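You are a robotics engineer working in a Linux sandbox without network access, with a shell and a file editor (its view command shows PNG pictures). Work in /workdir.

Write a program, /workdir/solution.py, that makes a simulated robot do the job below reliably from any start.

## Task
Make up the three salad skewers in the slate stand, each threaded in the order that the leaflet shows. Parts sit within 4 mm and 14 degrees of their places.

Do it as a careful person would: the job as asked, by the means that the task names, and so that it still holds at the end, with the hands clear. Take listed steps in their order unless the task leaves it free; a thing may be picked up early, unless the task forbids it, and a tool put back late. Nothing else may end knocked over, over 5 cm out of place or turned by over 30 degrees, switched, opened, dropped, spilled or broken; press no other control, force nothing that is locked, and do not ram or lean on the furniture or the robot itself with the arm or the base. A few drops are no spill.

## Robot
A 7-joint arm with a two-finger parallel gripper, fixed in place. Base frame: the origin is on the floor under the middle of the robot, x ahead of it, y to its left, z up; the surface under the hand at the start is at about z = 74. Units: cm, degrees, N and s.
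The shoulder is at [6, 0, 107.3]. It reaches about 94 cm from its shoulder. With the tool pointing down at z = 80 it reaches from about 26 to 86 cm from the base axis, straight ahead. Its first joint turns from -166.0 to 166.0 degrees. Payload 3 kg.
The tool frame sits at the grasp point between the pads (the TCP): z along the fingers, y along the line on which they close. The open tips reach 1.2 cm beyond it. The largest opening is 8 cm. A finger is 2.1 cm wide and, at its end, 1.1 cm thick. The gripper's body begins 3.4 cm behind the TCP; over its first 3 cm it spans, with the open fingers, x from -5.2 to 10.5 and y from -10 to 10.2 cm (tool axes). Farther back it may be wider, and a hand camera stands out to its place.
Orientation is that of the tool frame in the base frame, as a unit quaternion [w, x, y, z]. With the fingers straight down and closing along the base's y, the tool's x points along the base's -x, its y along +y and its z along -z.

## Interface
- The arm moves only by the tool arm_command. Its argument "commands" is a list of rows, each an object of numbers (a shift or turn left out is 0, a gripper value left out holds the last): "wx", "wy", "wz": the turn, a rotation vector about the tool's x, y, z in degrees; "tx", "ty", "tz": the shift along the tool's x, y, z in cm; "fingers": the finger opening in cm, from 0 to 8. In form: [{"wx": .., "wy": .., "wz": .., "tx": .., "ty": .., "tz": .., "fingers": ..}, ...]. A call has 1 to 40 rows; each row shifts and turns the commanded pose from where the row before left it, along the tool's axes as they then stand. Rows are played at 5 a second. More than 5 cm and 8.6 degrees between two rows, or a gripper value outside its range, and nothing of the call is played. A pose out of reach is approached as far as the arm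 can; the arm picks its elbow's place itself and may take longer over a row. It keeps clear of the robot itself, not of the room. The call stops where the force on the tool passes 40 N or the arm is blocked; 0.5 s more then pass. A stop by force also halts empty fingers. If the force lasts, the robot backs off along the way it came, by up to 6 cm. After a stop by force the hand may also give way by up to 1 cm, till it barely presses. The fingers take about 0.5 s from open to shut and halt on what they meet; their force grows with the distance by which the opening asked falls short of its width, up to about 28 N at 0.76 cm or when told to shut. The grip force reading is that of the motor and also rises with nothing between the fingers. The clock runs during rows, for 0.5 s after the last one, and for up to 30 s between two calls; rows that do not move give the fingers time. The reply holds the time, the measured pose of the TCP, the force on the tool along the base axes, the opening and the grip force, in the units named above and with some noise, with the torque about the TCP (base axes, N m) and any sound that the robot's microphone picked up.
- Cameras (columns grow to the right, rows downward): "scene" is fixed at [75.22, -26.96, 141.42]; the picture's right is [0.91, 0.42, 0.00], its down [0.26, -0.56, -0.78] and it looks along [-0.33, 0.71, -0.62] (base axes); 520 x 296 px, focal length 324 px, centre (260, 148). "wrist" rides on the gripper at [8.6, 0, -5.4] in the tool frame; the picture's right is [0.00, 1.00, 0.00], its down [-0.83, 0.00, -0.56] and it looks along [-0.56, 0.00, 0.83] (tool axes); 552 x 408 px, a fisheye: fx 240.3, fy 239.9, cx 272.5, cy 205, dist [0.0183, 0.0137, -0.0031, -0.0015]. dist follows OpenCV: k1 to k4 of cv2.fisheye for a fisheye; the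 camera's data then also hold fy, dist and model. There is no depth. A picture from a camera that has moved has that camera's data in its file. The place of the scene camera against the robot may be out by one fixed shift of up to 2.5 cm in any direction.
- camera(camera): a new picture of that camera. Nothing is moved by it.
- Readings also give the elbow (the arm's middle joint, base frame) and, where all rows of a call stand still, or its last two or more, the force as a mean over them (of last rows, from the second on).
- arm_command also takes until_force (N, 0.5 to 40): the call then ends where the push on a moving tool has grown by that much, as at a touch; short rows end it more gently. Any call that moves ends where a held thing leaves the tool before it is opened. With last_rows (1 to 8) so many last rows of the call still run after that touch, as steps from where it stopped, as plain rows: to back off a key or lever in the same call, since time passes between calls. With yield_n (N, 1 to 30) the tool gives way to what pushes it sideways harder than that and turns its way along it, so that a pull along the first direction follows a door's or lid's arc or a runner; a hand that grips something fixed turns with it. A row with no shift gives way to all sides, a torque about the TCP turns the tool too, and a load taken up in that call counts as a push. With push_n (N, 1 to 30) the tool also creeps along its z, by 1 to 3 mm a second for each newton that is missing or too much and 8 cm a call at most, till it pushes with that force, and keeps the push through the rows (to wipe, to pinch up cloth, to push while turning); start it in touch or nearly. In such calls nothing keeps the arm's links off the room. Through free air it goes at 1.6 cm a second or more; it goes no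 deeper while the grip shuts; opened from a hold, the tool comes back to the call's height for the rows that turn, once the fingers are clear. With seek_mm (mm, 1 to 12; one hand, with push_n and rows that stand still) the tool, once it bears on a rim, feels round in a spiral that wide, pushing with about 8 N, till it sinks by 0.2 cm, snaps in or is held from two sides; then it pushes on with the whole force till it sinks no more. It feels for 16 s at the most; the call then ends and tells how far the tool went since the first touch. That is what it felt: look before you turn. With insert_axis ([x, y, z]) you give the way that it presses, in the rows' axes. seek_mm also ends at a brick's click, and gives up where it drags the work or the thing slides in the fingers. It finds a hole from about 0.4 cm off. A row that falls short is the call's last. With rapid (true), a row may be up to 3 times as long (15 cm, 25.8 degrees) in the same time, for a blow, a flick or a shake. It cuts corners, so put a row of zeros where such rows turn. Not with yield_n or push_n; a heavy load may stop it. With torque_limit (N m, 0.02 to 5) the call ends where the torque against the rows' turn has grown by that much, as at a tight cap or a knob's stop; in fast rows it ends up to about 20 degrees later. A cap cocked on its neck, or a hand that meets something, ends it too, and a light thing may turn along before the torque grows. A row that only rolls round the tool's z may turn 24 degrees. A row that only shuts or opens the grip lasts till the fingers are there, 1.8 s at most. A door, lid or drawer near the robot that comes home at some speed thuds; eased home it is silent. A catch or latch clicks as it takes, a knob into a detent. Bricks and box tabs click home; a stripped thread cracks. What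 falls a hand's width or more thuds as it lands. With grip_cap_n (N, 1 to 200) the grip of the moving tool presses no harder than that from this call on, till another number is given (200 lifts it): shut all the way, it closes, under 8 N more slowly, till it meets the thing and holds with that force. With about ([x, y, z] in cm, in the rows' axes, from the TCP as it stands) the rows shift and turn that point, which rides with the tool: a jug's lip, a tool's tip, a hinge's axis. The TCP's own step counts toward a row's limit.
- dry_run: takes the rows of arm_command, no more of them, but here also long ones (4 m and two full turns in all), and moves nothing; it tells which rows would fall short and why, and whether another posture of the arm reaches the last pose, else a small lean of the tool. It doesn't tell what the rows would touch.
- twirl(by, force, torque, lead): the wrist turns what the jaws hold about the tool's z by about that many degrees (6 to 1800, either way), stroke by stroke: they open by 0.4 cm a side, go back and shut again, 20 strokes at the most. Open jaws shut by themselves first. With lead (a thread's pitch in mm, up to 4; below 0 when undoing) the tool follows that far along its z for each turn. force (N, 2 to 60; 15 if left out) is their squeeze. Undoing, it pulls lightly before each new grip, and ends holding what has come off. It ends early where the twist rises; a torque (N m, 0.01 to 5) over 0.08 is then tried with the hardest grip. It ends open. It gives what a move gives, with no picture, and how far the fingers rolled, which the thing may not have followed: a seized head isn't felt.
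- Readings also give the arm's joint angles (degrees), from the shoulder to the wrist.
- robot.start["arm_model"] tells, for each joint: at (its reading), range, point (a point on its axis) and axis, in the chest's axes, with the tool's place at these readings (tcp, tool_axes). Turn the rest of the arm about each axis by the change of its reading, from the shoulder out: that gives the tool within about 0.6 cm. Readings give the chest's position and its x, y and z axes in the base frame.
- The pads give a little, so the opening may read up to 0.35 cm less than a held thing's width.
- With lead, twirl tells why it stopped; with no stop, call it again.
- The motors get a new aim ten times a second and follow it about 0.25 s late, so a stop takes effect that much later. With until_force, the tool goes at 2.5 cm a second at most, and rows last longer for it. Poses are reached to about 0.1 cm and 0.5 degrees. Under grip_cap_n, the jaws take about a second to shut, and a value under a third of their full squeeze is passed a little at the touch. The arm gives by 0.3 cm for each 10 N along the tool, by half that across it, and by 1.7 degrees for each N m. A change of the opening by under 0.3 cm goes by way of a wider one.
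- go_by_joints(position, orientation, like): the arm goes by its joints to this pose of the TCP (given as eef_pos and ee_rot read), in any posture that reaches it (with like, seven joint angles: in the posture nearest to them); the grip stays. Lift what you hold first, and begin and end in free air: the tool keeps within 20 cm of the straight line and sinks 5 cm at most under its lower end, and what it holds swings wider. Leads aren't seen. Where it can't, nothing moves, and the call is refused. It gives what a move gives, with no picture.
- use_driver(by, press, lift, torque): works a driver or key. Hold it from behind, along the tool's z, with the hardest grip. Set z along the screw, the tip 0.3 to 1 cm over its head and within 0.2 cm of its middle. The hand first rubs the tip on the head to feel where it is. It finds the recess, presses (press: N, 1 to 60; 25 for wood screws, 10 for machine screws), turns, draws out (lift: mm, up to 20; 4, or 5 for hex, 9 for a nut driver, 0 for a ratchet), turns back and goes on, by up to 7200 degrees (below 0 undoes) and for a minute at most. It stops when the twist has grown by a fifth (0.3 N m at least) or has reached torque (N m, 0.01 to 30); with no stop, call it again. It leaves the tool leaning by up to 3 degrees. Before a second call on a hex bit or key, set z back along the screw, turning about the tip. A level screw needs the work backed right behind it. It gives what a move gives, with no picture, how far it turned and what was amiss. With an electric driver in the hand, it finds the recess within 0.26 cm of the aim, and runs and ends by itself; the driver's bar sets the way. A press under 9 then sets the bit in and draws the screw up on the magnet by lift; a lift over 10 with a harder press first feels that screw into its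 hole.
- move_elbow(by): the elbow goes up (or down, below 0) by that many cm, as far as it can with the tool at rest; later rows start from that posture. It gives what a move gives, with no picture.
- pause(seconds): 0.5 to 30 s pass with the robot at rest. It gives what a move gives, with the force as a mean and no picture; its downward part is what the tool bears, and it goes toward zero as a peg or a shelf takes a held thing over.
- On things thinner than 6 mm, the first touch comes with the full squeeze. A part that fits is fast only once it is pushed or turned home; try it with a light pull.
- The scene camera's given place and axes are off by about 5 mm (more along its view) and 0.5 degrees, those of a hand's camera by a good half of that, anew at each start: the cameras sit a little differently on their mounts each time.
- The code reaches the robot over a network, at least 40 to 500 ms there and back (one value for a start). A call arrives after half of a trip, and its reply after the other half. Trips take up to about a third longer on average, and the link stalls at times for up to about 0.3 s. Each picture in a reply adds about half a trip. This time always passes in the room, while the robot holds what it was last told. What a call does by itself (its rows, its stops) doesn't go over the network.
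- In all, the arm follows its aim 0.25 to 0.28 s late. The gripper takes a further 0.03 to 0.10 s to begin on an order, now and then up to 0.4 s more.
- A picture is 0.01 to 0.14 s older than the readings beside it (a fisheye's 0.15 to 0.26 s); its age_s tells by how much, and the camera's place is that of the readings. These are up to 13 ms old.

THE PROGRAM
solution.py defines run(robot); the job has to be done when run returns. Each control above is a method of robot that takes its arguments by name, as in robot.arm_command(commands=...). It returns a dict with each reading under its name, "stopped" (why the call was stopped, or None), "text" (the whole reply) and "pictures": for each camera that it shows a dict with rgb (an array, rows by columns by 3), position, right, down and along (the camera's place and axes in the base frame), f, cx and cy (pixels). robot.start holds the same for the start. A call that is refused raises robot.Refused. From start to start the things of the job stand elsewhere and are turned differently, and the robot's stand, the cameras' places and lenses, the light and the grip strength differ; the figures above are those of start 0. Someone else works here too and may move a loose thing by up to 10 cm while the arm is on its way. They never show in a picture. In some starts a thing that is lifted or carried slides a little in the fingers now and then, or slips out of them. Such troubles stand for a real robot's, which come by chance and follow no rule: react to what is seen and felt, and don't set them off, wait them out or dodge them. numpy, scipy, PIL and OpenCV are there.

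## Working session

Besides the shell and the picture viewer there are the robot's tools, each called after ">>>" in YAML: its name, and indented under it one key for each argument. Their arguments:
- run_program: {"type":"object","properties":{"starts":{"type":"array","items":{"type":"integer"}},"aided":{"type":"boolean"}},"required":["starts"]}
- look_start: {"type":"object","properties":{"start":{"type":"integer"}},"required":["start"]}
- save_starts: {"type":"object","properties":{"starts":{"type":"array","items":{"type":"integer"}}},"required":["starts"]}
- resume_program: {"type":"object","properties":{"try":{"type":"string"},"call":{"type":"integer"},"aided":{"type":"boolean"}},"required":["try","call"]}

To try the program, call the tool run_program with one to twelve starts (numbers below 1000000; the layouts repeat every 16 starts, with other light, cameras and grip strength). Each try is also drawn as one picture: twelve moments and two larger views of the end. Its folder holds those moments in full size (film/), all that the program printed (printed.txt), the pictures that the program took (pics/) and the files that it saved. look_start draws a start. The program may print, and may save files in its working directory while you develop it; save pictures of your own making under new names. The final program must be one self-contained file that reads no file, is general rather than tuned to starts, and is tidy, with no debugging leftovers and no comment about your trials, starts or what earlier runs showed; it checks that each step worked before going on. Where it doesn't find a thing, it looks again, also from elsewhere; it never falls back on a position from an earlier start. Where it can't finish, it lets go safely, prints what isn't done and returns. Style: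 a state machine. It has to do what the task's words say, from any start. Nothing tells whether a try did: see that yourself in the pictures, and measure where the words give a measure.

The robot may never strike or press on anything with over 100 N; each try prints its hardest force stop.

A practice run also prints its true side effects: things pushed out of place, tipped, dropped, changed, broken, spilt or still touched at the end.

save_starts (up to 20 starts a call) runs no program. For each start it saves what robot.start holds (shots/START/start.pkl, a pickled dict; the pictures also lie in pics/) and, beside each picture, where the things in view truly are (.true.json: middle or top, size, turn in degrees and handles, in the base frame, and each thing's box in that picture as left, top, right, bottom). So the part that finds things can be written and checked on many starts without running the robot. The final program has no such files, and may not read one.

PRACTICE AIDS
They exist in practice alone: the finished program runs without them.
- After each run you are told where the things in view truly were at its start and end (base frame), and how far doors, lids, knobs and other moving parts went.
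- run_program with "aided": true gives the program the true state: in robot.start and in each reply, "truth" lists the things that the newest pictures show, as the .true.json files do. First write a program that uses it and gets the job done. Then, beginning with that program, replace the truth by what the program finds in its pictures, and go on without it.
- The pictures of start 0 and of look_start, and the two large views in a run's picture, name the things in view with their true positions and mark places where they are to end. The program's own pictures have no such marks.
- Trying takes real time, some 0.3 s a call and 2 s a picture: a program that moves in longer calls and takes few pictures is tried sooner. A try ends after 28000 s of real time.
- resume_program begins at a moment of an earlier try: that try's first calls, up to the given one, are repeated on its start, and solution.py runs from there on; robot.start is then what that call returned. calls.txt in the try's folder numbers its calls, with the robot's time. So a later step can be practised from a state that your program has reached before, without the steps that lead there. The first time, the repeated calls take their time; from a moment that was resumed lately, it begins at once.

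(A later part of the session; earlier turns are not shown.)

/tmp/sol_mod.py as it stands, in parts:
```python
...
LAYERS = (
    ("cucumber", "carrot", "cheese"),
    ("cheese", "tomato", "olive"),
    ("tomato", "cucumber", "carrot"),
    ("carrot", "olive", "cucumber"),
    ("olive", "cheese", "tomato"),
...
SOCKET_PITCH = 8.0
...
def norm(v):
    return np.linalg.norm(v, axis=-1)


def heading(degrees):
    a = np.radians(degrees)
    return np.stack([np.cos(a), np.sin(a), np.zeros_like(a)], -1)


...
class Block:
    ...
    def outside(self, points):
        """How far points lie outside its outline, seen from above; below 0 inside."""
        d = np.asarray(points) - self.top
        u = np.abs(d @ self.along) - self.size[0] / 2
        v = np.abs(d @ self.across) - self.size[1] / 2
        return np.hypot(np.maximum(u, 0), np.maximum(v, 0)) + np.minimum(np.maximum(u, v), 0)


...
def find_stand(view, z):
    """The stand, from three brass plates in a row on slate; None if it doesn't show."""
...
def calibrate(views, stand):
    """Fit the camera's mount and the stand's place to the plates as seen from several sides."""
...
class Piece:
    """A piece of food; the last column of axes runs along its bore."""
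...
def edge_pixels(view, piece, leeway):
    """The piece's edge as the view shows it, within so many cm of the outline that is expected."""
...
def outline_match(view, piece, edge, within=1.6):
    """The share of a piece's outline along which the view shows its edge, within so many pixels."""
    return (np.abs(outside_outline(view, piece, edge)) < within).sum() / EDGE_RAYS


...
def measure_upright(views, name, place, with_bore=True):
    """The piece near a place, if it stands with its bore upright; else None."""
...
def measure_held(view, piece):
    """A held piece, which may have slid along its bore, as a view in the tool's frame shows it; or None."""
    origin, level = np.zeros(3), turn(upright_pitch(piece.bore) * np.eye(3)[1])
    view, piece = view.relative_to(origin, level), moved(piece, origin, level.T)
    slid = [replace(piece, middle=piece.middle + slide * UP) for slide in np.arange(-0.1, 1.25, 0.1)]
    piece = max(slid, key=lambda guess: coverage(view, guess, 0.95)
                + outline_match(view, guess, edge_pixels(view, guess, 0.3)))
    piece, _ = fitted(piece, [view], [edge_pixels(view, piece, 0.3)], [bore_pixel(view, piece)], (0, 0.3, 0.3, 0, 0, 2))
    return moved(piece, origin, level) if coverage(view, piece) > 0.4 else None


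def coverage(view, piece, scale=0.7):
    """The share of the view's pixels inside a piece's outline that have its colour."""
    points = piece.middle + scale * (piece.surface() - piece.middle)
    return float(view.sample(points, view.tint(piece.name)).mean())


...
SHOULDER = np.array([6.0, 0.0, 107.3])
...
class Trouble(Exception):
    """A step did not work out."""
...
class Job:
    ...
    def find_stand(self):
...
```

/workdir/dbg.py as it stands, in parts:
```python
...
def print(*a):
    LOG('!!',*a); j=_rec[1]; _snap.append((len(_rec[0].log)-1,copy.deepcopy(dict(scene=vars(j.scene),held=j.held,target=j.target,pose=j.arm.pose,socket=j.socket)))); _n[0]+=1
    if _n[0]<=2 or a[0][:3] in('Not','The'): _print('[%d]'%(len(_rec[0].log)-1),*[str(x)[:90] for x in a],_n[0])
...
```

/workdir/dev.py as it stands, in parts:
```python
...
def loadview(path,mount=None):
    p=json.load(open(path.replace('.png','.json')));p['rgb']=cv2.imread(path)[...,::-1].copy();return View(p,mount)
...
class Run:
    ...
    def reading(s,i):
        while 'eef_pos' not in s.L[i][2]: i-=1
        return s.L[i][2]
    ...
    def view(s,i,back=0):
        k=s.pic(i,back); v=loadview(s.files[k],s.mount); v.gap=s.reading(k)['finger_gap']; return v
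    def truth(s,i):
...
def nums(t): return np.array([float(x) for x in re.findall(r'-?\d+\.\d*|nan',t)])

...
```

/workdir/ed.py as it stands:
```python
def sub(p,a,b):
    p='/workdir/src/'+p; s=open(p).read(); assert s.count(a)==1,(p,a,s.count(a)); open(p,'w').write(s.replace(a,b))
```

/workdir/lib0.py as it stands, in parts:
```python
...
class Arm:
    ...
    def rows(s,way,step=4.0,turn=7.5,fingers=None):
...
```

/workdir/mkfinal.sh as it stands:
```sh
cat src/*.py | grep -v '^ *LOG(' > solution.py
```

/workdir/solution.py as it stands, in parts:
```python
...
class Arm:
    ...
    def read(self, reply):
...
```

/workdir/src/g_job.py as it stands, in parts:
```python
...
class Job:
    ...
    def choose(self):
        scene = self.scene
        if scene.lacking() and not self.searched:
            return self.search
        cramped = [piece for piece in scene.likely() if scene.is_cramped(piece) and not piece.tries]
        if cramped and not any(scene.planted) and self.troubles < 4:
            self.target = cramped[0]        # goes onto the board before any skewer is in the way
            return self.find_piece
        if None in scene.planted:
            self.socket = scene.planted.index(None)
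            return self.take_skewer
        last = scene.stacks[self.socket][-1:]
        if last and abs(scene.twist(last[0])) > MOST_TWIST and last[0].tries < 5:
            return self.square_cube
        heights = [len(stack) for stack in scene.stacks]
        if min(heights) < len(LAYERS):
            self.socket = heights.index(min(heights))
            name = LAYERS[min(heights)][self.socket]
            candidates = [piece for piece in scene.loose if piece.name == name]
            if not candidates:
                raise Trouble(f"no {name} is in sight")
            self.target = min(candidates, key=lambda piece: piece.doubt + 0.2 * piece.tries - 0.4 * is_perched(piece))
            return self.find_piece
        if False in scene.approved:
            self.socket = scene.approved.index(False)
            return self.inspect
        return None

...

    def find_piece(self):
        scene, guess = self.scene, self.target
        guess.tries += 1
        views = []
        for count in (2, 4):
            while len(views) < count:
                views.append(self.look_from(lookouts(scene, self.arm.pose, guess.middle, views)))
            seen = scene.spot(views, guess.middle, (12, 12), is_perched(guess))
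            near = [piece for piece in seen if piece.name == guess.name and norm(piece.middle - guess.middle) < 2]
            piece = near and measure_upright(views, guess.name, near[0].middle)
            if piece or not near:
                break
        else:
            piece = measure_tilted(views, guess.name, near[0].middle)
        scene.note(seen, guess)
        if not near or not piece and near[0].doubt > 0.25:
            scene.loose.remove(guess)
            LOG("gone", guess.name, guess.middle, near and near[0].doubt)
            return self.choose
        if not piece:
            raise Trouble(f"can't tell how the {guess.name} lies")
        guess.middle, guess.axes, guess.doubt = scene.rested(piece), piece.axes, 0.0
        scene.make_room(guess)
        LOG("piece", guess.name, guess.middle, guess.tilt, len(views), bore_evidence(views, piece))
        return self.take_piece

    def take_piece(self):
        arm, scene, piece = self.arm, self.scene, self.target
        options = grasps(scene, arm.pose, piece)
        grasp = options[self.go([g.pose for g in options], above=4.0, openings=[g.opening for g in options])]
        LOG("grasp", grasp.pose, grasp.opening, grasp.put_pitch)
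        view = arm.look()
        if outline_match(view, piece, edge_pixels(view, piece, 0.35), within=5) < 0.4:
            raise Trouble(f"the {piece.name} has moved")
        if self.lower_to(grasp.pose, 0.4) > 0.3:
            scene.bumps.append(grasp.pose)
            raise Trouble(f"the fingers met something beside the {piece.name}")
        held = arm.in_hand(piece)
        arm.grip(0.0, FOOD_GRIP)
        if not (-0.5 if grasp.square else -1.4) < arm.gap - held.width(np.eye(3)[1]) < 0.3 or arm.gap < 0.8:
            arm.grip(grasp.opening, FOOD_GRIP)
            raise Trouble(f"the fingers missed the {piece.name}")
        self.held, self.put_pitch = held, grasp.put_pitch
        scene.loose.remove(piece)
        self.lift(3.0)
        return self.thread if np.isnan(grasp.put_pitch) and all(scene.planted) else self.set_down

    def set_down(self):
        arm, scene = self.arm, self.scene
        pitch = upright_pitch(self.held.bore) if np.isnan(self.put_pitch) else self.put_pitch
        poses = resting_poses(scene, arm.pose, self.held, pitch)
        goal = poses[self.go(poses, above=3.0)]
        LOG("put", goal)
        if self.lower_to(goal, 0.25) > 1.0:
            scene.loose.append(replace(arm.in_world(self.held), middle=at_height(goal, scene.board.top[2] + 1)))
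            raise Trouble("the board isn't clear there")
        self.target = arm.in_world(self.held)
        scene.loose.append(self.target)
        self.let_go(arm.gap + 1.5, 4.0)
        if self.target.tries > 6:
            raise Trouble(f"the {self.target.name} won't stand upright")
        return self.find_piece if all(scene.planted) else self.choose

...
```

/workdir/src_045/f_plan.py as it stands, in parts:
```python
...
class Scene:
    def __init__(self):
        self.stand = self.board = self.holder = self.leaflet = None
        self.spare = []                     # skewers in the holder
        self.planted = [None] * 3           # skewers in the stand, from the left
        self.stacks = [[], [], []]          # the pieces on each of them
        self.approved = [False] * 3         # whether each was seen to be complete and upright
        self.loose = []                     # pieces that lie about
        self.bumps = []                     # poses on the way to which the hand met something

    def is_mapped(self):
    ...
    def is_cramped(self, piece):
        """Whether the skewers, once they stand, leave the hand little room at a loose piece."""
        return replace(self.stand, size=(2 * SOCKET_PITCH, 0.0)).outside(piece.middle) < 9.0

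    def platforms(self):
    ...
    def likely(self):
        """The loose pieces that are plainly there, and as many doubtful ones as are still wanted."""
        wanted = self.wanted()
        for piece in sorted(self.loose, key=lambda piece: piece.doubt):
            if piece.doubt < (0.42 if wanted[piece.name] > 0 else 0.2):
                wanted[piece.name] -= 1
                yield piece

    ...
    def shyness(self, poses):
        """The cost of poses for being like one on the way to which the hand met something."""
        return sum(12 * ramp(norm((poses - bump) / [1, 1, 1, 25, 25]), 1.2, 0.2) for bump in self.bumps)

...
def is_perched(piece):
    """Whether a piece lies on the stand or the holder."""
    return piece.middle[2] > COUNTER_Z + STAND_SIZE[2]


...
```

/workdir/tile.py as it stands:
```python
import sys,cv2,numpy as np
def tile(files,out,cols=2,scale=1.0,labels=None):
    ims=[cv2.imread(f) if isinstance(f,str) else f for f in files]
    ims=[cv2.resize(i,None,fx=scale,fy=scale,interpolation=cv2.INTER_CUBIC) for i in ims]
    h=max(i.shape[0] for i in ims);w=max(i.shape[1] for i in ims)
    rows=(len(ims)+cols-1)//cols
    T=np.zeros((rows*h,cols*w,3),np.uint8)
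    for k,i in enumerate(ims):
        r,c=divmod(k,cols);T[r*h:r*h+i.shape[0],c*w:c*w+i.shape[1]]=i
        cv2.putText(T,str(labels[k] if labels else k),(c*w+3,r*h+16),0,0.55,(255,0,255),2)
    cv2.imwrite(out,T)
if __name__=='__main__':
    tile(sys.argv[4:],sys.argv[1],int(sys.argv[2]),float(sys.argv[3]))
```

```bash
cd /workdir && cat > t83.py <<'E'
from dev import *
S.LOG=lambda *a:None
fs=sorted(glob.glob('runs/045_start517/pix/*_wrist.png'))
V=[loadview(f) for f in fs[2:8]]; st=find_stand(V[0],77.3); mount,st=calibrate(V,st)
a,b,c=[loadview(f,mount) for f in fs[20:23]]; c.gap=3.1
p=measure_upright([a,b],'olive',np.array([34.2,48.1,75.])); print(p.middle,outline_match(c,p,edge_pixels(c,p,.35),within=5),coverage(c,p))
# the same check in all logged unaided runs: at the piece, and with the piece taken as shifted
rng=np.random.default_rng(0); rows=[]
for d in sorted(glob.glob('runs/04[14]_start*')):
    R=Run(d); last=None
    for i,t in R.lines:
        if t.startswith('piece'): last=(t.split()[1],nums(t))
        if t.startswith('grasp') and last and last[1][3]<8 and last[0]!='cheese':
            k=min(k for k in R.files if k>i); v=loadview(R.files[k],R.mount); v.gap=R.reading(k)['finger_gap']; r=[]
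            for s in(0,1.,2.,5.):
                p=Piece(last[0],last[1][:3]+s*heading(rng.uniform(0,360))); r+=[outline_match(v,p,edge_pixels(v,p,.35),within=5),coverage(v,p)]
            rows.append((r,last[0],d[-3:]))
X=np.array([r[0] for r in rows]); print(len(X))
for k in X[:,0].argsort()[:8]: print(X[k,:2],rows[k][1:])
for j,s in enumerate((0,1,2,5)): print(s,'outline',np.percentile(X[:,2*j],(0,1,50,90,99)),'coverage',np.percentile(X[:,2*j+1],(0,1,50,90,99)),'pass .4/.3/.25:',[(X[:,2*j]>=t).mean().round(2) for t in(.4,.3,.25)])
E
timeout 500 python3 t83.py
```

```text
[34.2  48.   74.94] 0.4 0.843842625617981
314
[0.58 0.98] ('olive', '453')
[0.6  0.79] ('olive', '504')
[0.63 0.99] ('olive', '501')
[0.67 1.  ] ('olive', '463')
[0.7 1. ] ('olive', '508')
[0.73 0.98] ('cucumber', '459')
[0.73 0.91] ('olive', '467')
[0.78 0.98] ('cucumber', '504')
0 outline [0.58 0.67 1.   1.   1.  ] coverage [0.79 0.87 1.   1.   1.  ] pass .4/.3/.25: [np.float64(1.0), np.float64(1.0), np.float64(1.0)]
1 outline [0.03 0.07 0.2  0.32 0.5 ] coverage [0.37 0.4  0.64 0.77 0.87] pass .4/.3/.25: [np.float64(0.04), np.float64(0.13), np.float64(0.28)]
2 outline [0.   0.   0.03 0.12 0.17] coverage [0.   0.   0.24 0.42 0.61] pass .4/.3/.25: [np.float64(0.0), np.float64(0.0), np.float64(0.01)]
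5 outline [0.   0.   0.   0.   0.18] coverage [0.   0.   0.   0.02 0.78] pass .4/.3/.25: [np.float64(0.0), np.float64(0.01), np.float64(0.01)]
```

```bash
cd /workdir && python3 - <<'E'
from ed import sub
sub('f_plan.py','''        """Whether the skewers, once they stand, leave the hand little room at a loose piece."""
        return replace(self.stand, size=(2 * SOCKET_PITCH, 0.0)).outside(piece.middle) < 9.0
''','''        """Whether the skewers, once they stand, leave the hand or the stretched arm little room at a loose piece."""
        room = 25.0 if norm((piece.middle - SHOULDER)[:2]) > 82.0 else 9.0
        return replace(self.stand, size=(2 * SOCKET_PITCH, 0.0)).outside(piece.middle) < room

    def neighbour(self, piece):
        """The nearest untried piece that may leave the fingers no room at this one, or None."""
        near = [other for other in self.likely() if not other.tries and norm(other.middle - piece.middle) < 6.5]
        return min(near, key=lambda other: norm(other.middle - piece.middle), default=None)
''')
sub('f_plan.py','''# poses on the way to which the hand met something
''','''# poses that the hand did not get into as planned
''')
sub('f_plan.py','''        """The cost of poses for being like one on the way to which the hand met something."""''','''        """The cost of poses for being like one that the hand did not get into."""''')
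sub('g_job.py','''0.2 * piece.tries - 0.4 * is_perched(piece))
''','''0.2 * piece.tries - 0.4 * is_perched(piece))
            if self.target.tries and self.troubles > 2:
                self.target = scene.neighbour(self.target) or self.target       # goes onto the board to make room
''')
sub('g_job.py','''    def find_piece(self):
''','''    def is_due(self, piece):
        """Whether a piece is of the kind that is to be threaded now."""
        return all(self.scene.planted) and piece.name == LAYERS[len(self.scene.stacks[self.socket])][self.socket]

    def find_piece(self):
''')
sub('g_job.py','''within=5) < 0.4:
            raise Trouble(f"the {piece.name} has moved")''','''within=5) < 0.3:
            scene.bumps.append(grasp.pose)
            raise Trouble(f"the {piece.name} doesn't show where it was")''')
sub('g_job.py','''np.isnan(grasp.put_pitch) and all(scene.planted) else''','''np.isnan(grasp.put_pitch) and self.is_due(piece) else''')
sub('g_job.py','''return self.find_piece if all(scene.planted) else self.choose''','''return self.find_piece if self.is_due(self.target) else self.choose''')
E
diff -r src_045 src; OMP_NUM_THREADS=1 OPENBLAS_NUM_THREADS=1 timeout 500 python3 mock.py 46 47 115 3 | cut -c1-400; cat inject.py | head -40
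```

```text
diff -r src_045/f_plan.py src/f_plan.py
13c13
<         self.bumps = []                     # poses on the way to which the hand met something
---
>         self.bumps = []                     # poses that the hand did not get into as planned
31,32c31,38
<         """Whether the skewers, once they stand, leave the hand little room at a loose piece."""
<         return replace(self.stand, size=(2 * SOCKET_PITCH, 0.0)).outside(piece.middle) < 9.0
---
>         """Whether the skewers, once they stand, leave the hand or the stretched arm little room at a loose piece."""
>         room = 25.0 if norm((piece.middle - SHOULDER)[:2]) > 82.0 else 9.0
>         return replace(self.stand, size=(2 * SOCKET_PITCH, 0.0)).outside(piece.middle) < room
> 
>     def neighbour(self, piece):
>         """The nearest untried piece that may leave the fingers no room at this one, or None."""
>         near = [other for other in self.likely() if not other.tries and norm(other.middle - piece.middle) < 6.5]
>         return min(near, key=lambda other: norm(other.middle - piece.middle), default=None)
67c73
<         """The cost of poses for being like one on the way to which the hand met something."""
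---
>         """The cost of poses for being like one that the hand did not get into."""
diff -r src_045/g_job.py src/g_job.py
256a257,258
>             if self.target.tries and self.troubles > 2:
>                 self.target = scene.neighbour(self.target) or self.target       # goes onto the board to make room
319a322,325
>     def is_due(self, piece):
>         """Whether a piece is of the kind that is to be threaded now."""
>         return all(self.scene.planted) and piece.name == LAYERS[len(self.scene.stacks[self.socket])][self.socket]
> 
352,353c358,360
<         if outline_match(view, piece, edge_pixels(view, piece, 0.35), within=5) < 0.4:
<             raise Trouble(f"the {piece.name} has moved")
---
>         if outline_match(view, piece, edge_pixels(view, piece, 0.35), within=5) < 0.3:
>             scene.bumps.append(grasp.pose)
>             raise Trouble(f"the {piece.name} doesn't show where it was")
365c372
<         return self.thread if np.isnan(grasp.put_pitch) and all(scene.planted) else self.set_down
---
>         return self.thread if np.isnan(grasp.put_pitch) and self.is_due(piece) else self.set_down
381c388
<         return self.find_piece if all(scene.planted) else self.choose
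---
>         return self.find_piece if self.is_due(self.target) else self.choose
46 ok {'take_piece: no free way for the arm': 5} []  75s
47 ok {} []  44s
115 FAIL {'take_piece: no free way for the arm': 11} [] ['olive t0 r69 leaf4.4 board1.0 stand14.3 nn14.2'] 104s
3 ok {} []  39s
3 of 4

# drops one or two held pieces, mostly over the stand; ends the job soon after the recovery
_plain=Recorder.__getattr__; _rng=np.random.default_rng(); _count=[0]; _at=[int(_rng.integers(1,14))]; _done=[]
def _injecting(s,name):
    call=_plain(s,name)
    if name!='arm_command': return call
    def wrapped(**k):
        job=_rec[1]; rows=k['commands']
        if isinstance(job.held,Piece) and list(k)==['commands'] and len(rows)>3 and job.arm.gap>1 and all(job.scene.planted) and job.scene.stand.outside(job.arm.position)<0:
            _count[0]+=1
            if _count[0] in _at:
                j=int(_rng.integers(1,len(rows)-1)); rows=[dict(r) for r in rows[:j+1]]; rows[-1]['fingers']=job.arm.gap+0.8
                call(commands=rows+[{'tx':0.}]*3); rep=dict(call(commands=[{'fingers':0.}]+[{'tx':0.}]*5))
                LOG('INJECT',job.held.name,np.array(rep['eef_pos'])); rep['stopped']='injected slip'; _done.append(job.held.name); return rep
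        return call(**k)
    return wrapped
Recorder.__getattr__=_injecting
```

```bash
cd /workdir; export OMP_NUM_THREADS=1 OPENBLAS_NUM_THREADS=1; python3 mock.py 120:270 > mock_b.txt 2>&1; grep -v "ok {} \[\]" mock_b.txt | cut -c1-400
```

```text
Still running in the background as job /tmp/bash_jobs.1000/8faaeb4a1de4 (pid 10516).
```

```bash
cat /tmp/bash_jobs.1000/8faaeb4a1de4/stdout
```

```text
233 ok {'take_piece: no free way for the arm': 4} []  51s
238 ok {'take_piece: no free way for the arm': 2} []  56s
150 of 150
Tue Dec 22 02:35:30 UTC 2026
```

```bash
cd /workdir && sh mkfinal.sh && python3 -c "
import ast,re,solution
s=open('solution.py').read(); ast.parse(s)
print(len(s.splitlines()),max(map(len,s.splitlines())),'LOG' in s,re.findall(r'open\(|pickle|truth|\.json|imread|imwrite',s))" && rm -rf src_047 && cp -r src src_047 && cp solution.py final_047.py && md5sum solution.py
```

```text
1893 125 False []
87277ab5749d11eb2bbbd0d2372b1749  solution.py
```

>>> run_program:
  starts: [560,561,562,563,564,565,566,567,568,569,570,571]

```text
start 560: the program ran to its end; ended at 1153 s after 749 calls; force stops 0; side effects: none; picture: runs/047_start560/film.png
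truly, at the start (base frame, cm): steel skewer middle [12.4, 61.1, 82.5], turned 69.0 degrees; steel skewer middle [14.0, 65.3, 82.5], turned 69.0 degrees; steel skewer middle [15.6, 69.5, 82.5], turned 69.0 degrees; cucumber chunk middle [55.6, 50.1, 75.9], turned -80.0 degrees; cheese cube middle [79.0, 36.8, 75.0], turned 164.0 degrees; cherry tomato middle [54.7, 39.3, 76.3], turned -171.0 degrees; carrot chunk middle [50.8, 14.7, 74.6], turned -68.0 degrees; black olive middle [49.4, 41.1, 76.2], turned -125.0 degrees; carrot chunk middle [63.3, 12.8, 74.6], turned -3.0 degrees; cherry tomato middle [45.6, 34.4, 76.3], turned -79.0 degrees; cucumber chunk middle [72.0, 48.1, 74.7], turned 110.0 degrees; black olive middle [42.9, 24.3, 75.0], turned 155.0 degrees; cheese cube middle [41.9, 54.2, 75.0], turned 12.0 degrees; cheese cube middle [55.9, 18.4, 76.2], turned -35.0 degrees; black olive middle [55.9, 27.8, 76.2], turned 175.0 degrees; carrot chunk middle [39.3, 28.4, 75.2], turned -42.0 degrees
truly, at the end (base frame, cm): steel skewer middle [26.2, 58.7, 82.5], turned -45.0 degrees; cucumber chunk middle [26.1, 58.7, 79.7], turned 10.0 degrees; cheese cube middle [31.9, 53.1, 87.1], turned 45.0 degrees; cherry tomato middle [37.5, 47.5, 86.9], turned 99.0 degrees; black olive middle [31.8, 53.1, 85.0], turned -35.0 degrees; carrot chunk middle [31.8, 53.1, 79.6], turned -98.0 degrees; cherry tomato middle [31.7, 53.0, 81.4], turned -150.0 degrees; cucumber chunk middle [37.5, 47.3, 85.1], turned -44.0 degrees; black olive middle [26.1, 58.7, 87.0], turned -11.0 degrees; cheese cube middle [26.2, 58.7, 81.4], turned 45.0 degrees; cheese cube middle [37.4, 47.4, 80.0], turned 46.0 degrees; black olive middle [37.5, 47.4, 82.0], turned -95.0 degrees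; carrot chunk middle [26.2, 58.6, 85.3], turned -19.0 degrees; cucumber chunk middle [31.8, 53.0, 83.3], turned -10.0 degrees; cherry tomato middle [26.1, 58.7, 83.5], turned 39.0 degrees; slate stand middle [31.8, 53.0, 75.7], turned -45.0 degrees
The left skewer is made up.
The middle skewer is made up.
The right skewer is made up.

start 561: the program ran to its end; ended at 707 s after 528 calls; force stops 0; side effects: none; picture: runs/047_start561/film.png
truly, at the start (base frame, cm): steel skewer middle [1.0, 75.4, 82.5], turned 64.0 degrees; steel skewer middle [2.9, 79.5, 82.5], turned 64.0 degrees; steel skewer middle [4.9, 83.5, 82.5], turned 64.0 degrees; cucumber chunk middle [33.2, 63.7, 74.7], turned 146.0 degrees; cheese cube middle [28.7, 38.7, 75.0], turned 171.0 degrees; cherry tomato middle [50.3, 40.0, 76.3], turned 110.0 degrees; carrot chunk middle [33.5, 75.4, 74.6], turned -33.0 degrees; black olive middle [41.1, 27.6, 75.0], turned -70.0 degrees; carrot chunk middle [43.5, 40.9, 75.8], turned 8.0 degrees; cherry tomato middle [40.0, 56.3, 76.3], turned -42.0 degrees; cucumber chunk middle [35.6, 42.0, 75.9], turned 125.0 degrees; black olive middle [61.1, 38.6, 76.2], turned 155.0 degrees; cheese cube middle [64.0, 51.3, 75.0], turned 92.0 degrees; cheese cube middle [57.5, 48.7, 76.2], turned -30.0 degrees; black olive middle [49.0, 58.1, 76.2], turned 115.0 degrees; carrot chunk middle [61.9, 46.7, 75.8], turned 177.0 degrees
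truly, at the end (base frame, cm): steel skewer middle [15.5, 69.3, 82.5], turned 135.0 degrees; steel skewer middle [20.1, 72.8, 77.5], turned 97.0 degrees; steel skewer middle [21.2, 63.6, 82.5], turned -45.0 degrees; cucumber chunk middle [46.2, 48.9, 75.9], turned 151.0 degrees; cheese cube middle [28.7, 38.7, 75.0], turned 171.0 degrees; cherry tomato middle [50.3, 40.0, 76.3], turned 110.0 degrees; carrot chunk middle [33.5, 75.4, 74.6], turned -33.0 degrees; black olive middle [41.1, 27.6, 75.0], turned -70.0 degrees; carrot chunk middle [43.5, 40.9, 75.8], turned 8.0 degrees; cherry tomato middle [40.0, 56.3, 76.3], turned -42.0 degrees; cucumber chunk middle [35.6, 42.0, 75.9], turned 125.0 degrees; black olive middle [61.1, 38.6, 76.2], turned 155.0 degrees; cheese cube middle [64.0, 51.3, 75.0], turned 92.0 degrees; cheese cube middle [57.5, 48.7, 76.2], turned -30.0 degrees; black olive middle [49.0, 58.1, 76.2], turned 115.0 degrees; carrot chunk middle [61.9, 46.7, 75.8], turned 177.0 degrees
plant_skewer: a move was stopped: stopped in row 16: the held thing left the tool; the commanded pose is now the measured one
take_skewer: no skewer shows in the holder
take_skewer: no skewer shows in the holder
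take_skewer: no skewer shows in the holder
take_skewer: no skewer shows in the holder
take_skewer: no skewer shows in the holder
take_skewer: no skewer shows in the holder
take_skewer: no skewer shows in the holder
take_skewer: no skewer shows in the holder
take_skewer: no skewer shows in the holder
take_skewer: no skewer shows in the holder
take_skewer: no skewer shows in the holder
Not done: the left socket lacks cucumber, cheese, tomato, carrot, olive.
Not done: the middle socket lacks carrot, tomato, cucumber, olive, cheese.
Not done: the right socket lacks the skewer, cheese, olive, carrot, cucumber, tomato.

start 562: the program ran to its end; ended at 1193 s after 609 calls; force stops 0; side effects: none; picture: runs/047_start562/film.png
truly, at the start (base frame, cm): steel skewer middle [9.5, 71.8, 82.5], turned 11.0 degrees; steel skewer middle [13.9, 72.6, 82.5], turned 11.0 degrees; steel skewer middle [18.3, 73.5, 82.5], turned 11.0 degrees; cucumber chunk middle [54.9, 16.1, 75.9], turned 70.0 degrees; cheese cube middle [45.5, 53.5, 75.0], turned -128.0 degrees; cherry tomato middle [75.1, 35.8, 75.1], turned -163.0 degrees; carrot chunk middle [23.3, 67.8, 74.6], turned -1.0 degrees; black olive middle [14.7, 48.5, 75.0], turned 75.0 degrees; carrot chunk middle [50.9, 44.4, 75.8], turned -163.0 degrees; cherry tomato middle [37.3, 55.6, 75.1], turned 167.0 degrees; cucumber chunk middle [35.3, 33.2, 75.9], turned -160.0 degrees; black olive middle [60.2, 44.8, 76.2], turned -57.0 degrees; cheese cube middle [65.1, 33.1, 76.2], turned -140.0 degrees; cheese cube middle [43.2, 49.3, 75.0], turned 172.0 degrees; black olive middle [25.7, 32.5, 75.0], turned 118.0 degrees; carrot chunk middle [38.2, 23.4, 75.3], turned 126.0 degrees
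truly, at the end (base frame, cm): steel skewer middle [19.1, 58.7, 82.5], turned -45.0 degrees; cucumber chunk middle [24.7, 53.0, 83.3], turned -21.0 degrees; cheese cube middle [24.8, 53.1, 87.1], turned -135.0 degrees; cherry tomato middle [30.5, 47.5, 86.9], turned -70.0 degrees; black olive middle [19.1, 58.8, 87.0], turned 67.0 degrees; carrot chunk middle [19.1, 58.8, 85.3], turned -72.0 degrees; cherry tomato middle [24.7, 53.1, 81.4], turned -173.0 degrees; cucumber chunk middle [19.1, 58.7, 79.7], turned -96.0 degrees; cheese cube middle [30.3, 47.4, 80.0], turned 142.0 degrees; cheese cube middle [19.1, 58.7, 81.4], turned 135.0 degrees; black olive middle [24.7, 53.1, 85.0], turned -59.0 degrees; carrot chunk middle [24.7, 53.0, 79.6], turned 30.0 degrees; cucumber chunk middle [30.4, 47.4, 85.1], turned -7.0 degrees; cherry tomato middle [19.1, 58.8, 83.5], turned -89.0 degrees; slate stand middle [24.7, 53.0, 75.7], turned -45.0 degrees; white garnish board middle [51.2, 32.9, 74.6], turned -45.0 degrees
The left skewer is made up.
The middle skewer is made up.
The right skewer is made up.

start 563: the program ran to its end; ended at 1245 s after 677 calls; force stops 0; side effects: none; picture: runs/047_start563/film.png
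truly, at the start (base frame, cm): steel skewer middle [4.9, 76.8, 82.5], turned 42.0 degrees; steel skewer middle [8.3, 79.8, 82.5], turned 42.0 degrees; steel skewer middle [11.6, 82.8, 82.5], turned 42.0 degrees; cucumber chunk middle [65.1, 33.0, 75.9], turned 44.0 degrees; cheese cube middle [55.7, 48.9, 76.2], turned 134.0 degrees; cherry tomato middle [21.3, 53.0, 75.1], turned -166.0 degrees; carrot chunk middle [66.1, 62.5, 74.6], turned 115.0 degrees; black olive middle [41.4, 24.3, 75.0], turned 68.0 degrees; carrot chunk middle [53.4, 37.0, 75.8], turned 56.0 degrees; cherry tomato middle [40.7, 48.2, 76.3], turned -61.0 degrees; cucumber chunk middle [35.7, 42.8, 75.9], turned -146.0 degrees; black olive middle [37.1, 29.8, 75.0], turned -109.0 degrees; cheese cube middle [69.9, 34.3, 75.0], turned 98.0 degrees; cheese cube middle [49.2, 48.1, 76.2], turned -93.0 degrees; black olive middle [45.3, 32.2, 76.2], turned -177.0 degrees; carrot chunk middle [24.9, 46.4, 74.6], turned 104.0 degrees
truly, at the end (base frame, cm): steel skewer middle [19.1, 65.8, 82.5], turned -45.0 degrees; cucumber chunk middle [30.3, 54.5, 85.1], turned 113.0 degrees; cheese cube middle [19.0, 65.7, 81.4], turned -134.0 degrees; cherry tomato middle [30.4, 54.5, 86.9], turned -75.0 degrees; carrot chunk middle [19.1, 65.7, 85.3], turned 169.0 degrees; black olive middle [19.1, 65.8, 87.0], turned -108.0 degrees; carrot chunk middle [24.7, 60.1, 79.6], turned 155.0 degrees; cherry tomato middle [19.0, 65.7, 83.5], turned -120.0 degrees; cucumber chunk middle [19.0, 65.8, 79.7], turned -96.0 degrees; cheese cube middle [24.7, 60.2, 87.1], turned 135.0 degrees; cheese cube middle [30.3, 54.4, 80.0], turned -44.0 degrees; black olive middle [24.7, 60.1, 85.0], turned -75.0 degrees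; cucumber chunk middle [24.7, 60.1, 83.3], turned 36.0 degrees; slate stand middle [24.7, 60.1, 75.7], turned -45.0 degrees; white garnish board middle [51.3, 39.9, 74.6], turned -45.0 degrees; skewer leaflet middle [50.8, 84.2, 87.3], turned -46.0 degrees
The left skewer is made up.
The middle skewer is made up.
The right skewer is made up.

start 564: the program ran to its end; ended at 1050 s after 689 calls; force stops 0; side effects: none; picture: runs/047_start564/film.png
truly, at the start (base frame, cm): steel skewer middle [-2.0, 71.3, 82.5], turned 77.0 degrees; steel skewer middle [-1.0, 75.7, 82.5], turned 77.0 degrees; steel skewer middle [0.1, 80.1, 82.5], turned 77.0 degrees; cucumber chunk middle [26.5, 54.9, 74.7], turned 20.0 degrees; cheese cube middle [24.3, 61.2, 75.0], turned -30.0 degrees; cherry tomato middle [23.9, 28.4, 75.2], turned 140.0 degrees; carrot chunk middle [45.5, 20.9, 75.8], turned 37.0 degrees; black olive middle [28.7, 60.1, 75.0], turned -140.0 degrees; carrot chunk middle [67.8, 46.2, 74.6], turned -83.0 degrees; cherry tomato middle [65.5, 28.7, 75.1], turned -127.0 degrees; cucumber chunk middle [36.1, 61.4, 74.7], turned -57.0 degrees; black olive middle [34.2, 50.4, 76.2], turned 152.0 degrees; cheese cube middle [48.7, 52.5, 75.0], turned 86.0 degrees; cheese cube middle [32.5, 20.9, 75.0], turned 2.0 degrees; black olive middle [36.3, 30.8, 76.2], turned -105.0 degrees; carrot chunk middle [33.8, 34.1, 75.8], turned 144.0 degrees
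truly, at the end (base frame, cm): steel skewer middle [8.5, 62.2, 82.5], turned 135.0 degrees; cucumber chunk middle [19.7, 50.9, 85.1], turned 105.0 degrees; cheese cube middle [8.5, 62.3, 81.4], turned -44.0 degrees; black olive middle [8.4, 62.2, 87.0], turned -164.0 degrees; carrot chunk middle [8.6, 62.2, 85.3], turned 19.0 degrees; cherry tomato middle [19.7, 50.9, 86.9], turned 143.0 degrees; cucumber chunk middle [14.1, 56.6, 83.3], turned -91.0 degrees; black olive middle [14.2, 56.6, 85.0], turned 63.0 degrees; cheese cube middle [14.2, 56.5, 87.1], turned 45.0 degrees; cheese cube middle [19.8, 50.9, 80.0], turned -45.0 degrees; carrot chunk middle [14.1, 56.5, 79.6], turned 72.0 degrees; cucumber chunk middle [8.5, 62.2, 79.7], turned -114.0 degrees; cherry tomato middle [8.4, 62.2, 83.5], turned 164.0 degrees; slate stand middle [14.1, 56.6, 75.7], turned -45.0 degrees; white garnish board middle [40.7, 36.4, 74.6], turned -45.0 degrees; skewer leaflet middle [39.4, 81.1, 87.3], turned -42.0 degrees
The left skewer is made up.
The middle skewer is made up.
The right skewer is made up.

start 565: the program ran to its end; ended at 1135 s after 717 calls; force stops 0; side effects: none; picture: runs/047_start565/film.png
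truly, at the start (base frame, cm): steel skewer middle [1.5, 71.5, 82.5], turned 31.0 degrees; steel skewer middle [5.3, 73.8, 82.5], turned 31.0 degrees; steel skewer middle [9.2, 76.0, 82.5], turned 31.0 degrees; cucumber chunk middle [70.6, 34.5, 74.7], turned 124.0 degrees; cheese cube middle [52.2, 20.2, 76.2], turned 103.0 degrees; cherry tomato middle [68.1, 40.4, 75.1], turned -107.0 degrees; carrot chunk middle [57.3, 27.7, 75.8], turned -88.0 degrees; black olive middle [35.5, 37.9, 76.2], turned -29.0 degrees; carrot chunk middle [45.1, 30.3, 75.8], turned 141.0 degrees; cherry tomato middle [46.1, 54.9, 76.3], turned 13.0 degrees; cucumber chunk middle [64.6, 49.5, 74.7], turned 40.0 degrees; black olive middle [42.8, 16.8, 74.9], turned 132.0 degrees; cheese cube middle [39.0, 20.6, 75.0], turned 53.0 degrees; cheese cube middle [54.4, 47.3, 76.2], turned -129.0 degrees; black olive middle [34.2, 48.1, 75.0], turned 179.0 degrees; carrot chunk middle [63.1, 57.0, 74.6], turned 165.0 degrees
truly, at the end (base frame, cm): steel skewer middle [15.6, 62.2, 82.5], turned 135.0 degrees; cucumber chunk middle [15.5, 62.3, 79.7], turned 34.0 degrees; cheese cube middle [15.6, 62.2, 81.4], turned 135.0 degrees; cherry tomato middle [26.9, 50.9, 86.9], turned -92.0 degrees; carrot chunk middle [26.8, 50.8, 83.7], turned -178.0 degrees; black olive middle [26.9, 50.9, 82.0], turned -118.0 degrees; carrot chunk middle [21.2, 56.5, 79.6], turned 52.0 degrees; cherry tomato middle [15.5, 62.2, 83.5], turned -31.0 degrees; cucumber chunk middle [21.1, 56.5, 83.3], turned 135.0 degrees; black olive middle [21.1, 56.5, 85.0], turned 67.0 degrees; cheese cube middle [26.9, 51.0, 80.0], turned 45.0 degrees; cheese cube middle [21.1, 56.6, 87.1], turned -45.0 degrees;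 black olive middle [15.5, 62.3, 87.0], turned -93.0 degrees; carrot chunk middle [15.6, 62.3, 85.3], turned -16.0 degrees; cucumber chunk middle [26.8, 50.8, 85.1], turned 9.0 degrees; cherry tomato middle [21.1, 56.5, 81.4], turned -116.0 degrees
The left skewer is made up.
The middle skewer is made up.
The right skewer is made up.

start 566: the program ran to its end; ended at 1069 s after 608 calls; force stops 0; side effects: none; picture: runs/047_start566/film.png
truly, at the start (base frame, cm): steel skewer middle [2.8, 71.7, 82.5], turned 73.0 degrees; steel skewer middle [4.2, 76.0, 82.5], turned 73.0 degrees; steel skewer middle [5.5, 80.2, 82.5], turned 73.0 degrees; cucumber chunk middle [39.1, 46.1, 75.9], turned 20.0 degrees; cheese cube middle [11.1, 41.1, 75.0], turned -65.0 degrees; cherry tomato middle [28.2, 24.3, 75.1], turned 116.0 degrees; carrot chunk middle [37.7, 30.3, 75.8], turned 167.0 degrees; black olive middle [40.7, 25.1, 76.2], turned 70.0 degrees; carrot chunk middle [16.2, 44.2, 74.6], turned -158.0 degrees; cherry tomato middle [27.9, 68.9, 75.1], turned 25.0 degrees; cucumber chunk middle [57.9, 41.9, 74.7], turned 135.0 degrees; black olive middle [34.6, 57.8, 75.0], turned 109.0 degrees; cheese cube middle [34.7, 36.7, 76.2], turned 116.0 degrees; cheese cube middle [36.7, 53.0, 76.2], turned -67.0 degrees; black olive middle [39.9, 35.5, 76.2], turned -26.0 degrees; carrot chunk middle [28.0, 41.6, 75.8], turned -52.0 degrees
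truly, at the end (base frame, cm): steel skewer middle [8.5, 62.2, 82.5], turned -45.0 degrees; cucumber chunk middle [8.6, 62.3, 79.7], turned -69.0 degrees; cheese cube middle [14.1, 56.6, 87.1], turned -45.0 degrees; carrot chunk middle [14.2, 56.5, 79.6], turned 102.0 degrees; carrot chunk middle [8.5, 62.2, 85.3], turned 111.0 degrees; cherry tomato middle [19.7, 50.9, 86.9], turned 27.0 degrees; cucumber chunk middle [19.7, 50.8, 85.1], turned -40.0 degrees; black olive middle [8.5, 62.3, 87.0], turned 60.0 degrees; cheese cube middle [19.8, 50.9, 80.0], turned 44.0 degrees; cheese cube middle [8.5, 62.2, 81.4], turned -135.0 degrees; black olive middle [14.2, 56.6, 85.0], turned -112.0 degrees; cucumber chunk middle [14.1, 56.5, 83.3], turned -15.0 degrees; cherry tomato middle [8.6, 62.2, 83.5], turned 118.0 degrees; slate stand middle [14.1, 56.6, 75.7], turned -45.0 degrees; skewer leaflet middle [41.9, 75.1, 87.3], turned -42.0 degrees; white garnish board middle [39.3, 36.8, 74.6], turned -45.0 degrees
The left skewer is made up.
The middle skewer is made up.
The right skewer is made up.

start 567: the program ran to its end; ended at 900 s after 581 calls; force stops 0; side effects: none; picture: runs/047_start567/film.png
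truly, at the start (base frame, cm): steel skewer middle [44.9, 59.2, 82.5], turned 16.0 degrees; steel skewer middle [49.2, 60.5, 82.5], turned 16.0 degrees; steel skewer middle [53.5, 61.7, 82.5], turned 16.0 degrees; cucumber chunk middle [61.7, 8.9, 75.9], turned 167.0 degrees; cheese cube middle [54.8, 32.3, 75.0], turned 61.0 degrees; cherry tomato middle [34.8, 26.7, 75.1], turned -65.0 degrees; carrot chunk middle [43.2, -17.2, 75.8], turned 130.0 degrees; black olive middle [57.8, -11.4, 76.2], turned 32.0 degrees; carrot chunk middle [36.2, -16.5, 75.8], turned 51.0 degrees; cherry tomato middle [38.8, -6.9, 76.3], turned 18.0 degrees; cucumber chunk middle [67.2, -12.8, 74.7], turned 78.0 degrees; black olive middle [46.1, -10.9, 76.2], turned -100.0 degrees; cheese cube middle [34.2, 22.1, 75.0], turned -164.0 degrees; cheese cube middle [50.0, -7.1, 76.2], turned 115.0 degrees; black olive middle [53.5, -14.2, 76.2], turned -73.0 degrees; carrot chunk middle [57.9, 16.6, 74.6], turned -113.0 degrees
truly, at the end (base frame, cm): steel skewer middle [45.0, 43.0, 82.5], turned 90.0 degrees; cucumber chunk middle [44.9, 43.0, 79.7], turned 76.0 degrees; cheese cube middle [44.9, 35.0, 87.1], turned -90.0 degrees; cherry tomato middle [45.0, 27.0, 86.9], turned -73.0 degrees; carrot chunk middle [45.0, 35.0, 79.6], turned 0.0 degrees; black olive middle [45.1, 27.1, 82.0], turned 149.0 degrees; carrot chunk middle [44.9, 43.0, 85.3], turned -99.0 degrees; cherry tomato middle [45.0, 43.0, 83.5], turned -147.0 degrees; cucumber chunk middle [45.1, 27.0, 85.1], turned 168.0 degrees; black olive middle [44.9, 43.1, 87.0], turned 112.0 degrees; cheese cube middle [44.9, 27.0, 80.0], turned 90.0 degrees; cheese cube middle [45.0, 43.0, 81.4], turned 0.0 degrees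; black olive middle [45.0, 34.9, 85.0], turned 29.0 degrees; cucumber chunk middle [45.1, 35.0, 83.3], turned 159.0 degrees; cherry tomato middle [45.1, 35.0, 81.4], turned 112.0 degrees; slate stand middle [45.0, 35.0, 75.7], turned -90.0 degrees
The left skewer is made up.
The middle skewer is made up.
The right skewer is made up.

start 568: the program ran to its end; ended at 1042 s after 675 calls; force stops 0; side effects: none; picture: runs/047_start568/film.png
truly, at the start (base frame, cm): steel skewer middle [10.2, 59.0, 82.5], turned 38.0 degrees; steel skewer middle [13.7, 61.8, 82.5], turned 38.0 degrees; steel skewer middle [17.2, 64.5, 82.5], turned 38.0 degrees; cucumber chunk middle [44.2, 53.0, 74.7], turned 98.0 degrees; cheese cube middle [53.2, 11.6, 76.2], turned 128.0 degrees; cherry tomato middle [38.0, 38.7, 75.3], turned -18.0 degrees; carrot chunk middle [52.4, 31.7, 75.8], turned 149.0 degrees; black olive middle [36.8, 50.6, 75.0], turned 107.0 degrees; carrot chunk middle [57.0, 20.1, 75.8], turned 154.0 degrees; cherry tomato middle [54.7, 47.2, 76.3], turned -40.0 degrees; cucumber chunk middle [78.6, 33.8, 74.7], turned -68.0 degrees; black olive middle [65.4, 12.2, 74.9], turned 43.0 degrees; cheese cube middle [35.2, 25.0, 75.0], turned 140.0 degrees; cheese cube middle [46.1, 14.3, 75.0], turned 99.0 degrees; black olive middle [67.1, 27.6, 76.2], turned 93.0 degrees; carrot chunk middle [55.4, 39.4, 75.8], turned 128.0 degrees
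truly, at the end (base frame, cm): steel skewer middle [22.6, 55.2, 82.5], turned 135.0 degrees; cucumber chunk middle [22.6, 55.2, 79.7], turned 49.0 degrees; cheese cube middle [33.8, 43.7, 80.0], turned -136.0 degrees; cherry tomato middle [33.7, 43.7, 86.9], turned 68.0 degrees; carrot chunk middle [28.3, 49.6, 79.6], turned -121.0 degrees; black olive middle [22.6, 55.1, 87.0], turned 149.0 degrees; carrot chunk middle [22.6, 55.2, 85.3], turned -116.0 degrees; cherry tomato middle [28.2, 49.5, 81.4], turned 58.0 degrees; cucumber chunk middle [28.3, 49.6, 83.3], turned -41.0 degrees; black olive middle [28.2, 49.5, 85.0], turned 68.0 degrees; cheese cube middle [28.2, 49.5, 87.1], turned 135.0 degrees; cheese cube middle [22.6, 55.2, 81.4], turned -45.0 degrees; black olive middle [33.8, 43.7, 82.0], turned -177.0 degrees; carrot chunk middle [33.7, 43.6, 83.7], turned -142.0 degrees; cucumber chunk middle [33.7, 43.6, 85.1], turned -142.0 degrees; cherry tomato middle [22.7, 55.2, 83.5], turned 82.0 degrees
The left skewer is made up.
The middle skewer is made up.
The right skewer is made up.

start 569: the program ran to its end; ended at 1096 s after 731 calls; force stops 0; side effects: none; picture: runs/047_start569/film.png
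truly, at the start (base frame, cm): steel skewer middle [20.1, 72.0, 82.5], turned 40.0 degrees; steel skewer middle [23.5, 74.9, 82.5], turned 40.0 degrees; steel skewer middle [26.9, 77.8, 82.5], turned 40.0 degrees; cucumber chunk middle [51.0, 20.2, 75.9], turned 33.0 degrees; cheese cube middle [45.2, 50.8, 75.0], turned -145.0 degrees; cherry tomato middle [42.3, 60.1, 75.1], turned -59.0 degrees; carrot chunk middle [63.4, 27.9, 75.8], turned 105.0 degrees; black olive middle [54.9, 15.8, 76.2], turned 127.0 degrees; carrot chunk middle [69.8, 51.0, 74.6], turned 118.0 degrees; cherry tomato middle [57.8, 32.2, 76.3], turned 54.0 degrees; cucumber chunk middle [61.2, 17.7, 75.9], turned 87.0 degrees; black olive middle [54.9, 48.9, 76.2], turned 6.0 degrees; cheese cube middle [44.8, 22.3, 75.0], turned -112.0 degrees; cheese cube middle [80.7, 30.2, 75.0], turned 112.0 degrees; black olive middle [60.7, 46.0, 76.2], turned 171.0 degrees; carrot chunk middle [30.4, 42.1, 74.6], turned -9.0 degrees
truly, at the end (base frame, cm): steel skewer middle [26.2, 58.7, 82.5], turned 135.0 degrees; steel skewer middle [31.8, 53.1, 82.5], turned 135.0 degrees; cucumber chunk middle [31.8, 53.1, 83.3], turned -8.0 degrees; cheese cube middle [26.2, 58.8, 81.4], turned 45.0 degrees; cherry tomato middle [26.2, 58.8, 83.5], turned -22.0 degrees; carrot chunk middle [31.8, 53.1, 79.6], turned 15.0 degrees; black olive middle [26.2, 58.8, 87.0], turned 37.0 degrees; cucumber chunk middle [26.2, 58.8, 79.7], turned -14.0 degrees; cheese cube middle [37.4, 47.3, 80.0], turned -135.0 degrees; cheese cube middle [31.8, 53.0, 87.1], turned 135.0 degrees; black olive middle [31.9, 53.1, 85.0], turned 81.0 degrees; carrot chunk middle [26.1, 58.8, 85.3], turned -114.0 degrees; cucumber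 chunk middle [37.5, 47.4, 85.1], turned -58.0 degrees; cherry tomato middle [37.5, 47.4, 86.9], turned 19.0 degrees; slate stand middle [31.8, 53.0, 75.7], turned -45.0 degrees; white garnish board middle [58.3, 32.9, 74.6], turned -45.0 degrees
thread: the tip doesn't find the bore of the cheese
The left skewer is made up.
The middle skewer is made up.
The right skewer is made up.

start 570: the program ran to its end; ended at 1263 s after 750 calls; force stops 0; side effects: none; picture: runs/047_start570/film.png
truly, at the start (base frame, cm): steel skewer middle [12.6, 69.0, 82.5], turned 73.0 degrees; steel skewer middle [14.0, 73.3, 82.5], turned 73.0 degrees; steel skewer middle [15.3, 77.6, 82.5], turned 73.0 degrees; cucumber chunk middle [31.6, 65.4, 74.7], turned -131.0 degrees; cheese cube middle [33.9, 39.5, 75.0], turned -29.0 degrees; cherry tomato middle [44.9, 54.8, 75.1], turned 118.0 degrees; carrot chunk middle [54.9, 25.3, 75.8], turned -112.0 degrees; black olive middle [52.3, 54.2, 74.9], turned 33.0 degrees; carrot chunk middle [22.2, 51.1, 74.6], turned 101.0 degrees; cherry tomato middle [55.9, 48.9, 76.3], turned 121.0 degrees; cucumber chunk middle [36.3, 60.8, 74.7], turned 116.0 degrees; cheese cube middle [71.4, 38.0, 76.2], turned 119.0 degrees; cheese cube middle [72.9, 33.6, 76.2], turned 162.0 degrees; black olive middle [50.4, 23.0, 76.2], turned -60.0 degrees; carrot chunk middle [38.0, 35.6, 75.8], turned -111.0 degrees; cucumber chunk middle [66.6, 35.0, 75.9], turned 148.0 degrees
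truly, at the end (base frame, cm): steel skewer middle [22.7, 62.2, 82.5], turned -44.0 degrees; cucumber chunk middle [34.0, 51.0, 85.1], turned 140.0 degrees; cheese cube middle [34.0, 51.0, 80.0], turned -136.0 degrees; carrot chunk middle [28.3, 56.6, 79.6], turned 114.0 degrees; black olive middle [22.7, 62.3, 87.0], turned -113.0 degrees; carrot chunk middle [22.7, 62.2, 85.3], turned -3.0 degrees; cherry tomato middle [22.7, 62.3, 83.5], turned 61.0 degrees; cucumber chunk middle [28.4, 56.6, 83.3], turned 24.0 degrees; black olive middle [28.3, 56.6, 85.0], turned -54.0 degrees; cheese cube middle [28.4, 56.6, 87.1], turned 45.0 degrees; cheese cube middle [22.7, 62.2, 81.4], turned 135.0 degrees; cucumber chunk middle [22.7, 62.3, 79.7], turned 31.0 degrees; cherry tomato middle [34.0, 51.0, 86.9], turned 20.0 degrees; slate stand middle [28.3, 56.6, 75.7], turned -45.0 degrees; skewer leaflet middle [54.5, 79.8, 87.3], turned -54.0 degrees; white garnish board middle [55.1, 34.3, 74.6], turned -47.0 degrees
The left skewer is made up.
The middle skewer is made up.
The right skewer is made up.

start 571: the program ran to its end; ended at 1077 s after 612 calls; force stops 0; side effects: none; picture: runs/047_start571/film.png
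truly, at the start (base frame, cm): steel skewer middle [11.9, 69.3, 82.5], turned 79.0 degrees; steel skewer middle [12.7, 73.7, 82.5], turned 79.0 degrees; steel skewer middle [13.6, 78.1, 82.5], turned 79.0 degrees; cucumber chunk middle [43.9, 58.3, 74.7], turned -47.0 degrees; cheese cube middle [53.7, 52.3, 76.2], turned -137.0 degrees; cherry tomato middle [68.1, 20.3, 75.2], turned -85.0 degrees; carrot chunk middle [67.7, 30.1, 75.8], turned 178.0 degrees; black olive middle [55.0, 32.1, 76.2], turned 140.0 degrees; carrot chunk middle [59.5, 16.0, 74.6], turned 33.0 degrees; cherry tomato middle [50.4, 59.6, 75.1], turned 156.0 degrees; cucumber chunk middle [62.8, 43.0, 75.9], turned -136.0 degrees; black olive middle [78.3, 44.0, 75.0], turned -132.0 degrees; cheese cube middle [51.1, 48.4, 76.2], turned 50.0 degrees; cheese cube middle [60.3, 27.1, 76.2], turned -2.0 degrees; black olive middle [75.0, 33.7, 75.0], turned -115.0 degrees; carrot chunk middle [60.2, 54.4, 75.8], turned -40.0 degrees
truly, at the end (base frame, cm): steel skewer middle [26.2, 65.7, 82.5], turned -45.0 degrees; cucumber chunk middle [37.4, 54.4, 85.1], turned 34.0 degrees; cheese cube middle [31.8, 60.2, 87.1], turned 135.0 degrees; cherry tomato middle [37.5, 54.5, 86.9], turned -67.0 degrees; carrot chunk middle [31.8, 60.0, 79.6], turned -93.0 degrees; cherry tomato middle [31.9, 60.1, 81.4], turned 115.0 degrees; cucumber chunk middle [31.8, 60.0, 83.3], turned -46.0 degrees; black olive middle [26.1, 65.7, 87.0], turned -113.0 degrees; cheese cube middle [26.1, 65.8, 81.4], turned 45.0 degrees; cheese cube middle [37.5, 54.4, 80.0], turned 45.0 degrees; black olive middle [31.7, 60.1, 85.0], turned -25.0 degrees; carrot chunk middle [26.1, 65.7, 85.3], turned 50.0 degrees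; cucumber chunk middle [26.2, 65.7, 79.7], turned -131.0 degrees; cherry tomato middle [26.2, 65.7, 83.5], turned -46.0 degrees; slate stand middle [31.8, 60.1, 75.7], turned -45.0 degrees; white garnish board middle [58.3, 40.0, 74.6], turned -45.0 degrees
The left skewer is made up.
The middle skewer is made up.
The right skewer is made up.
```

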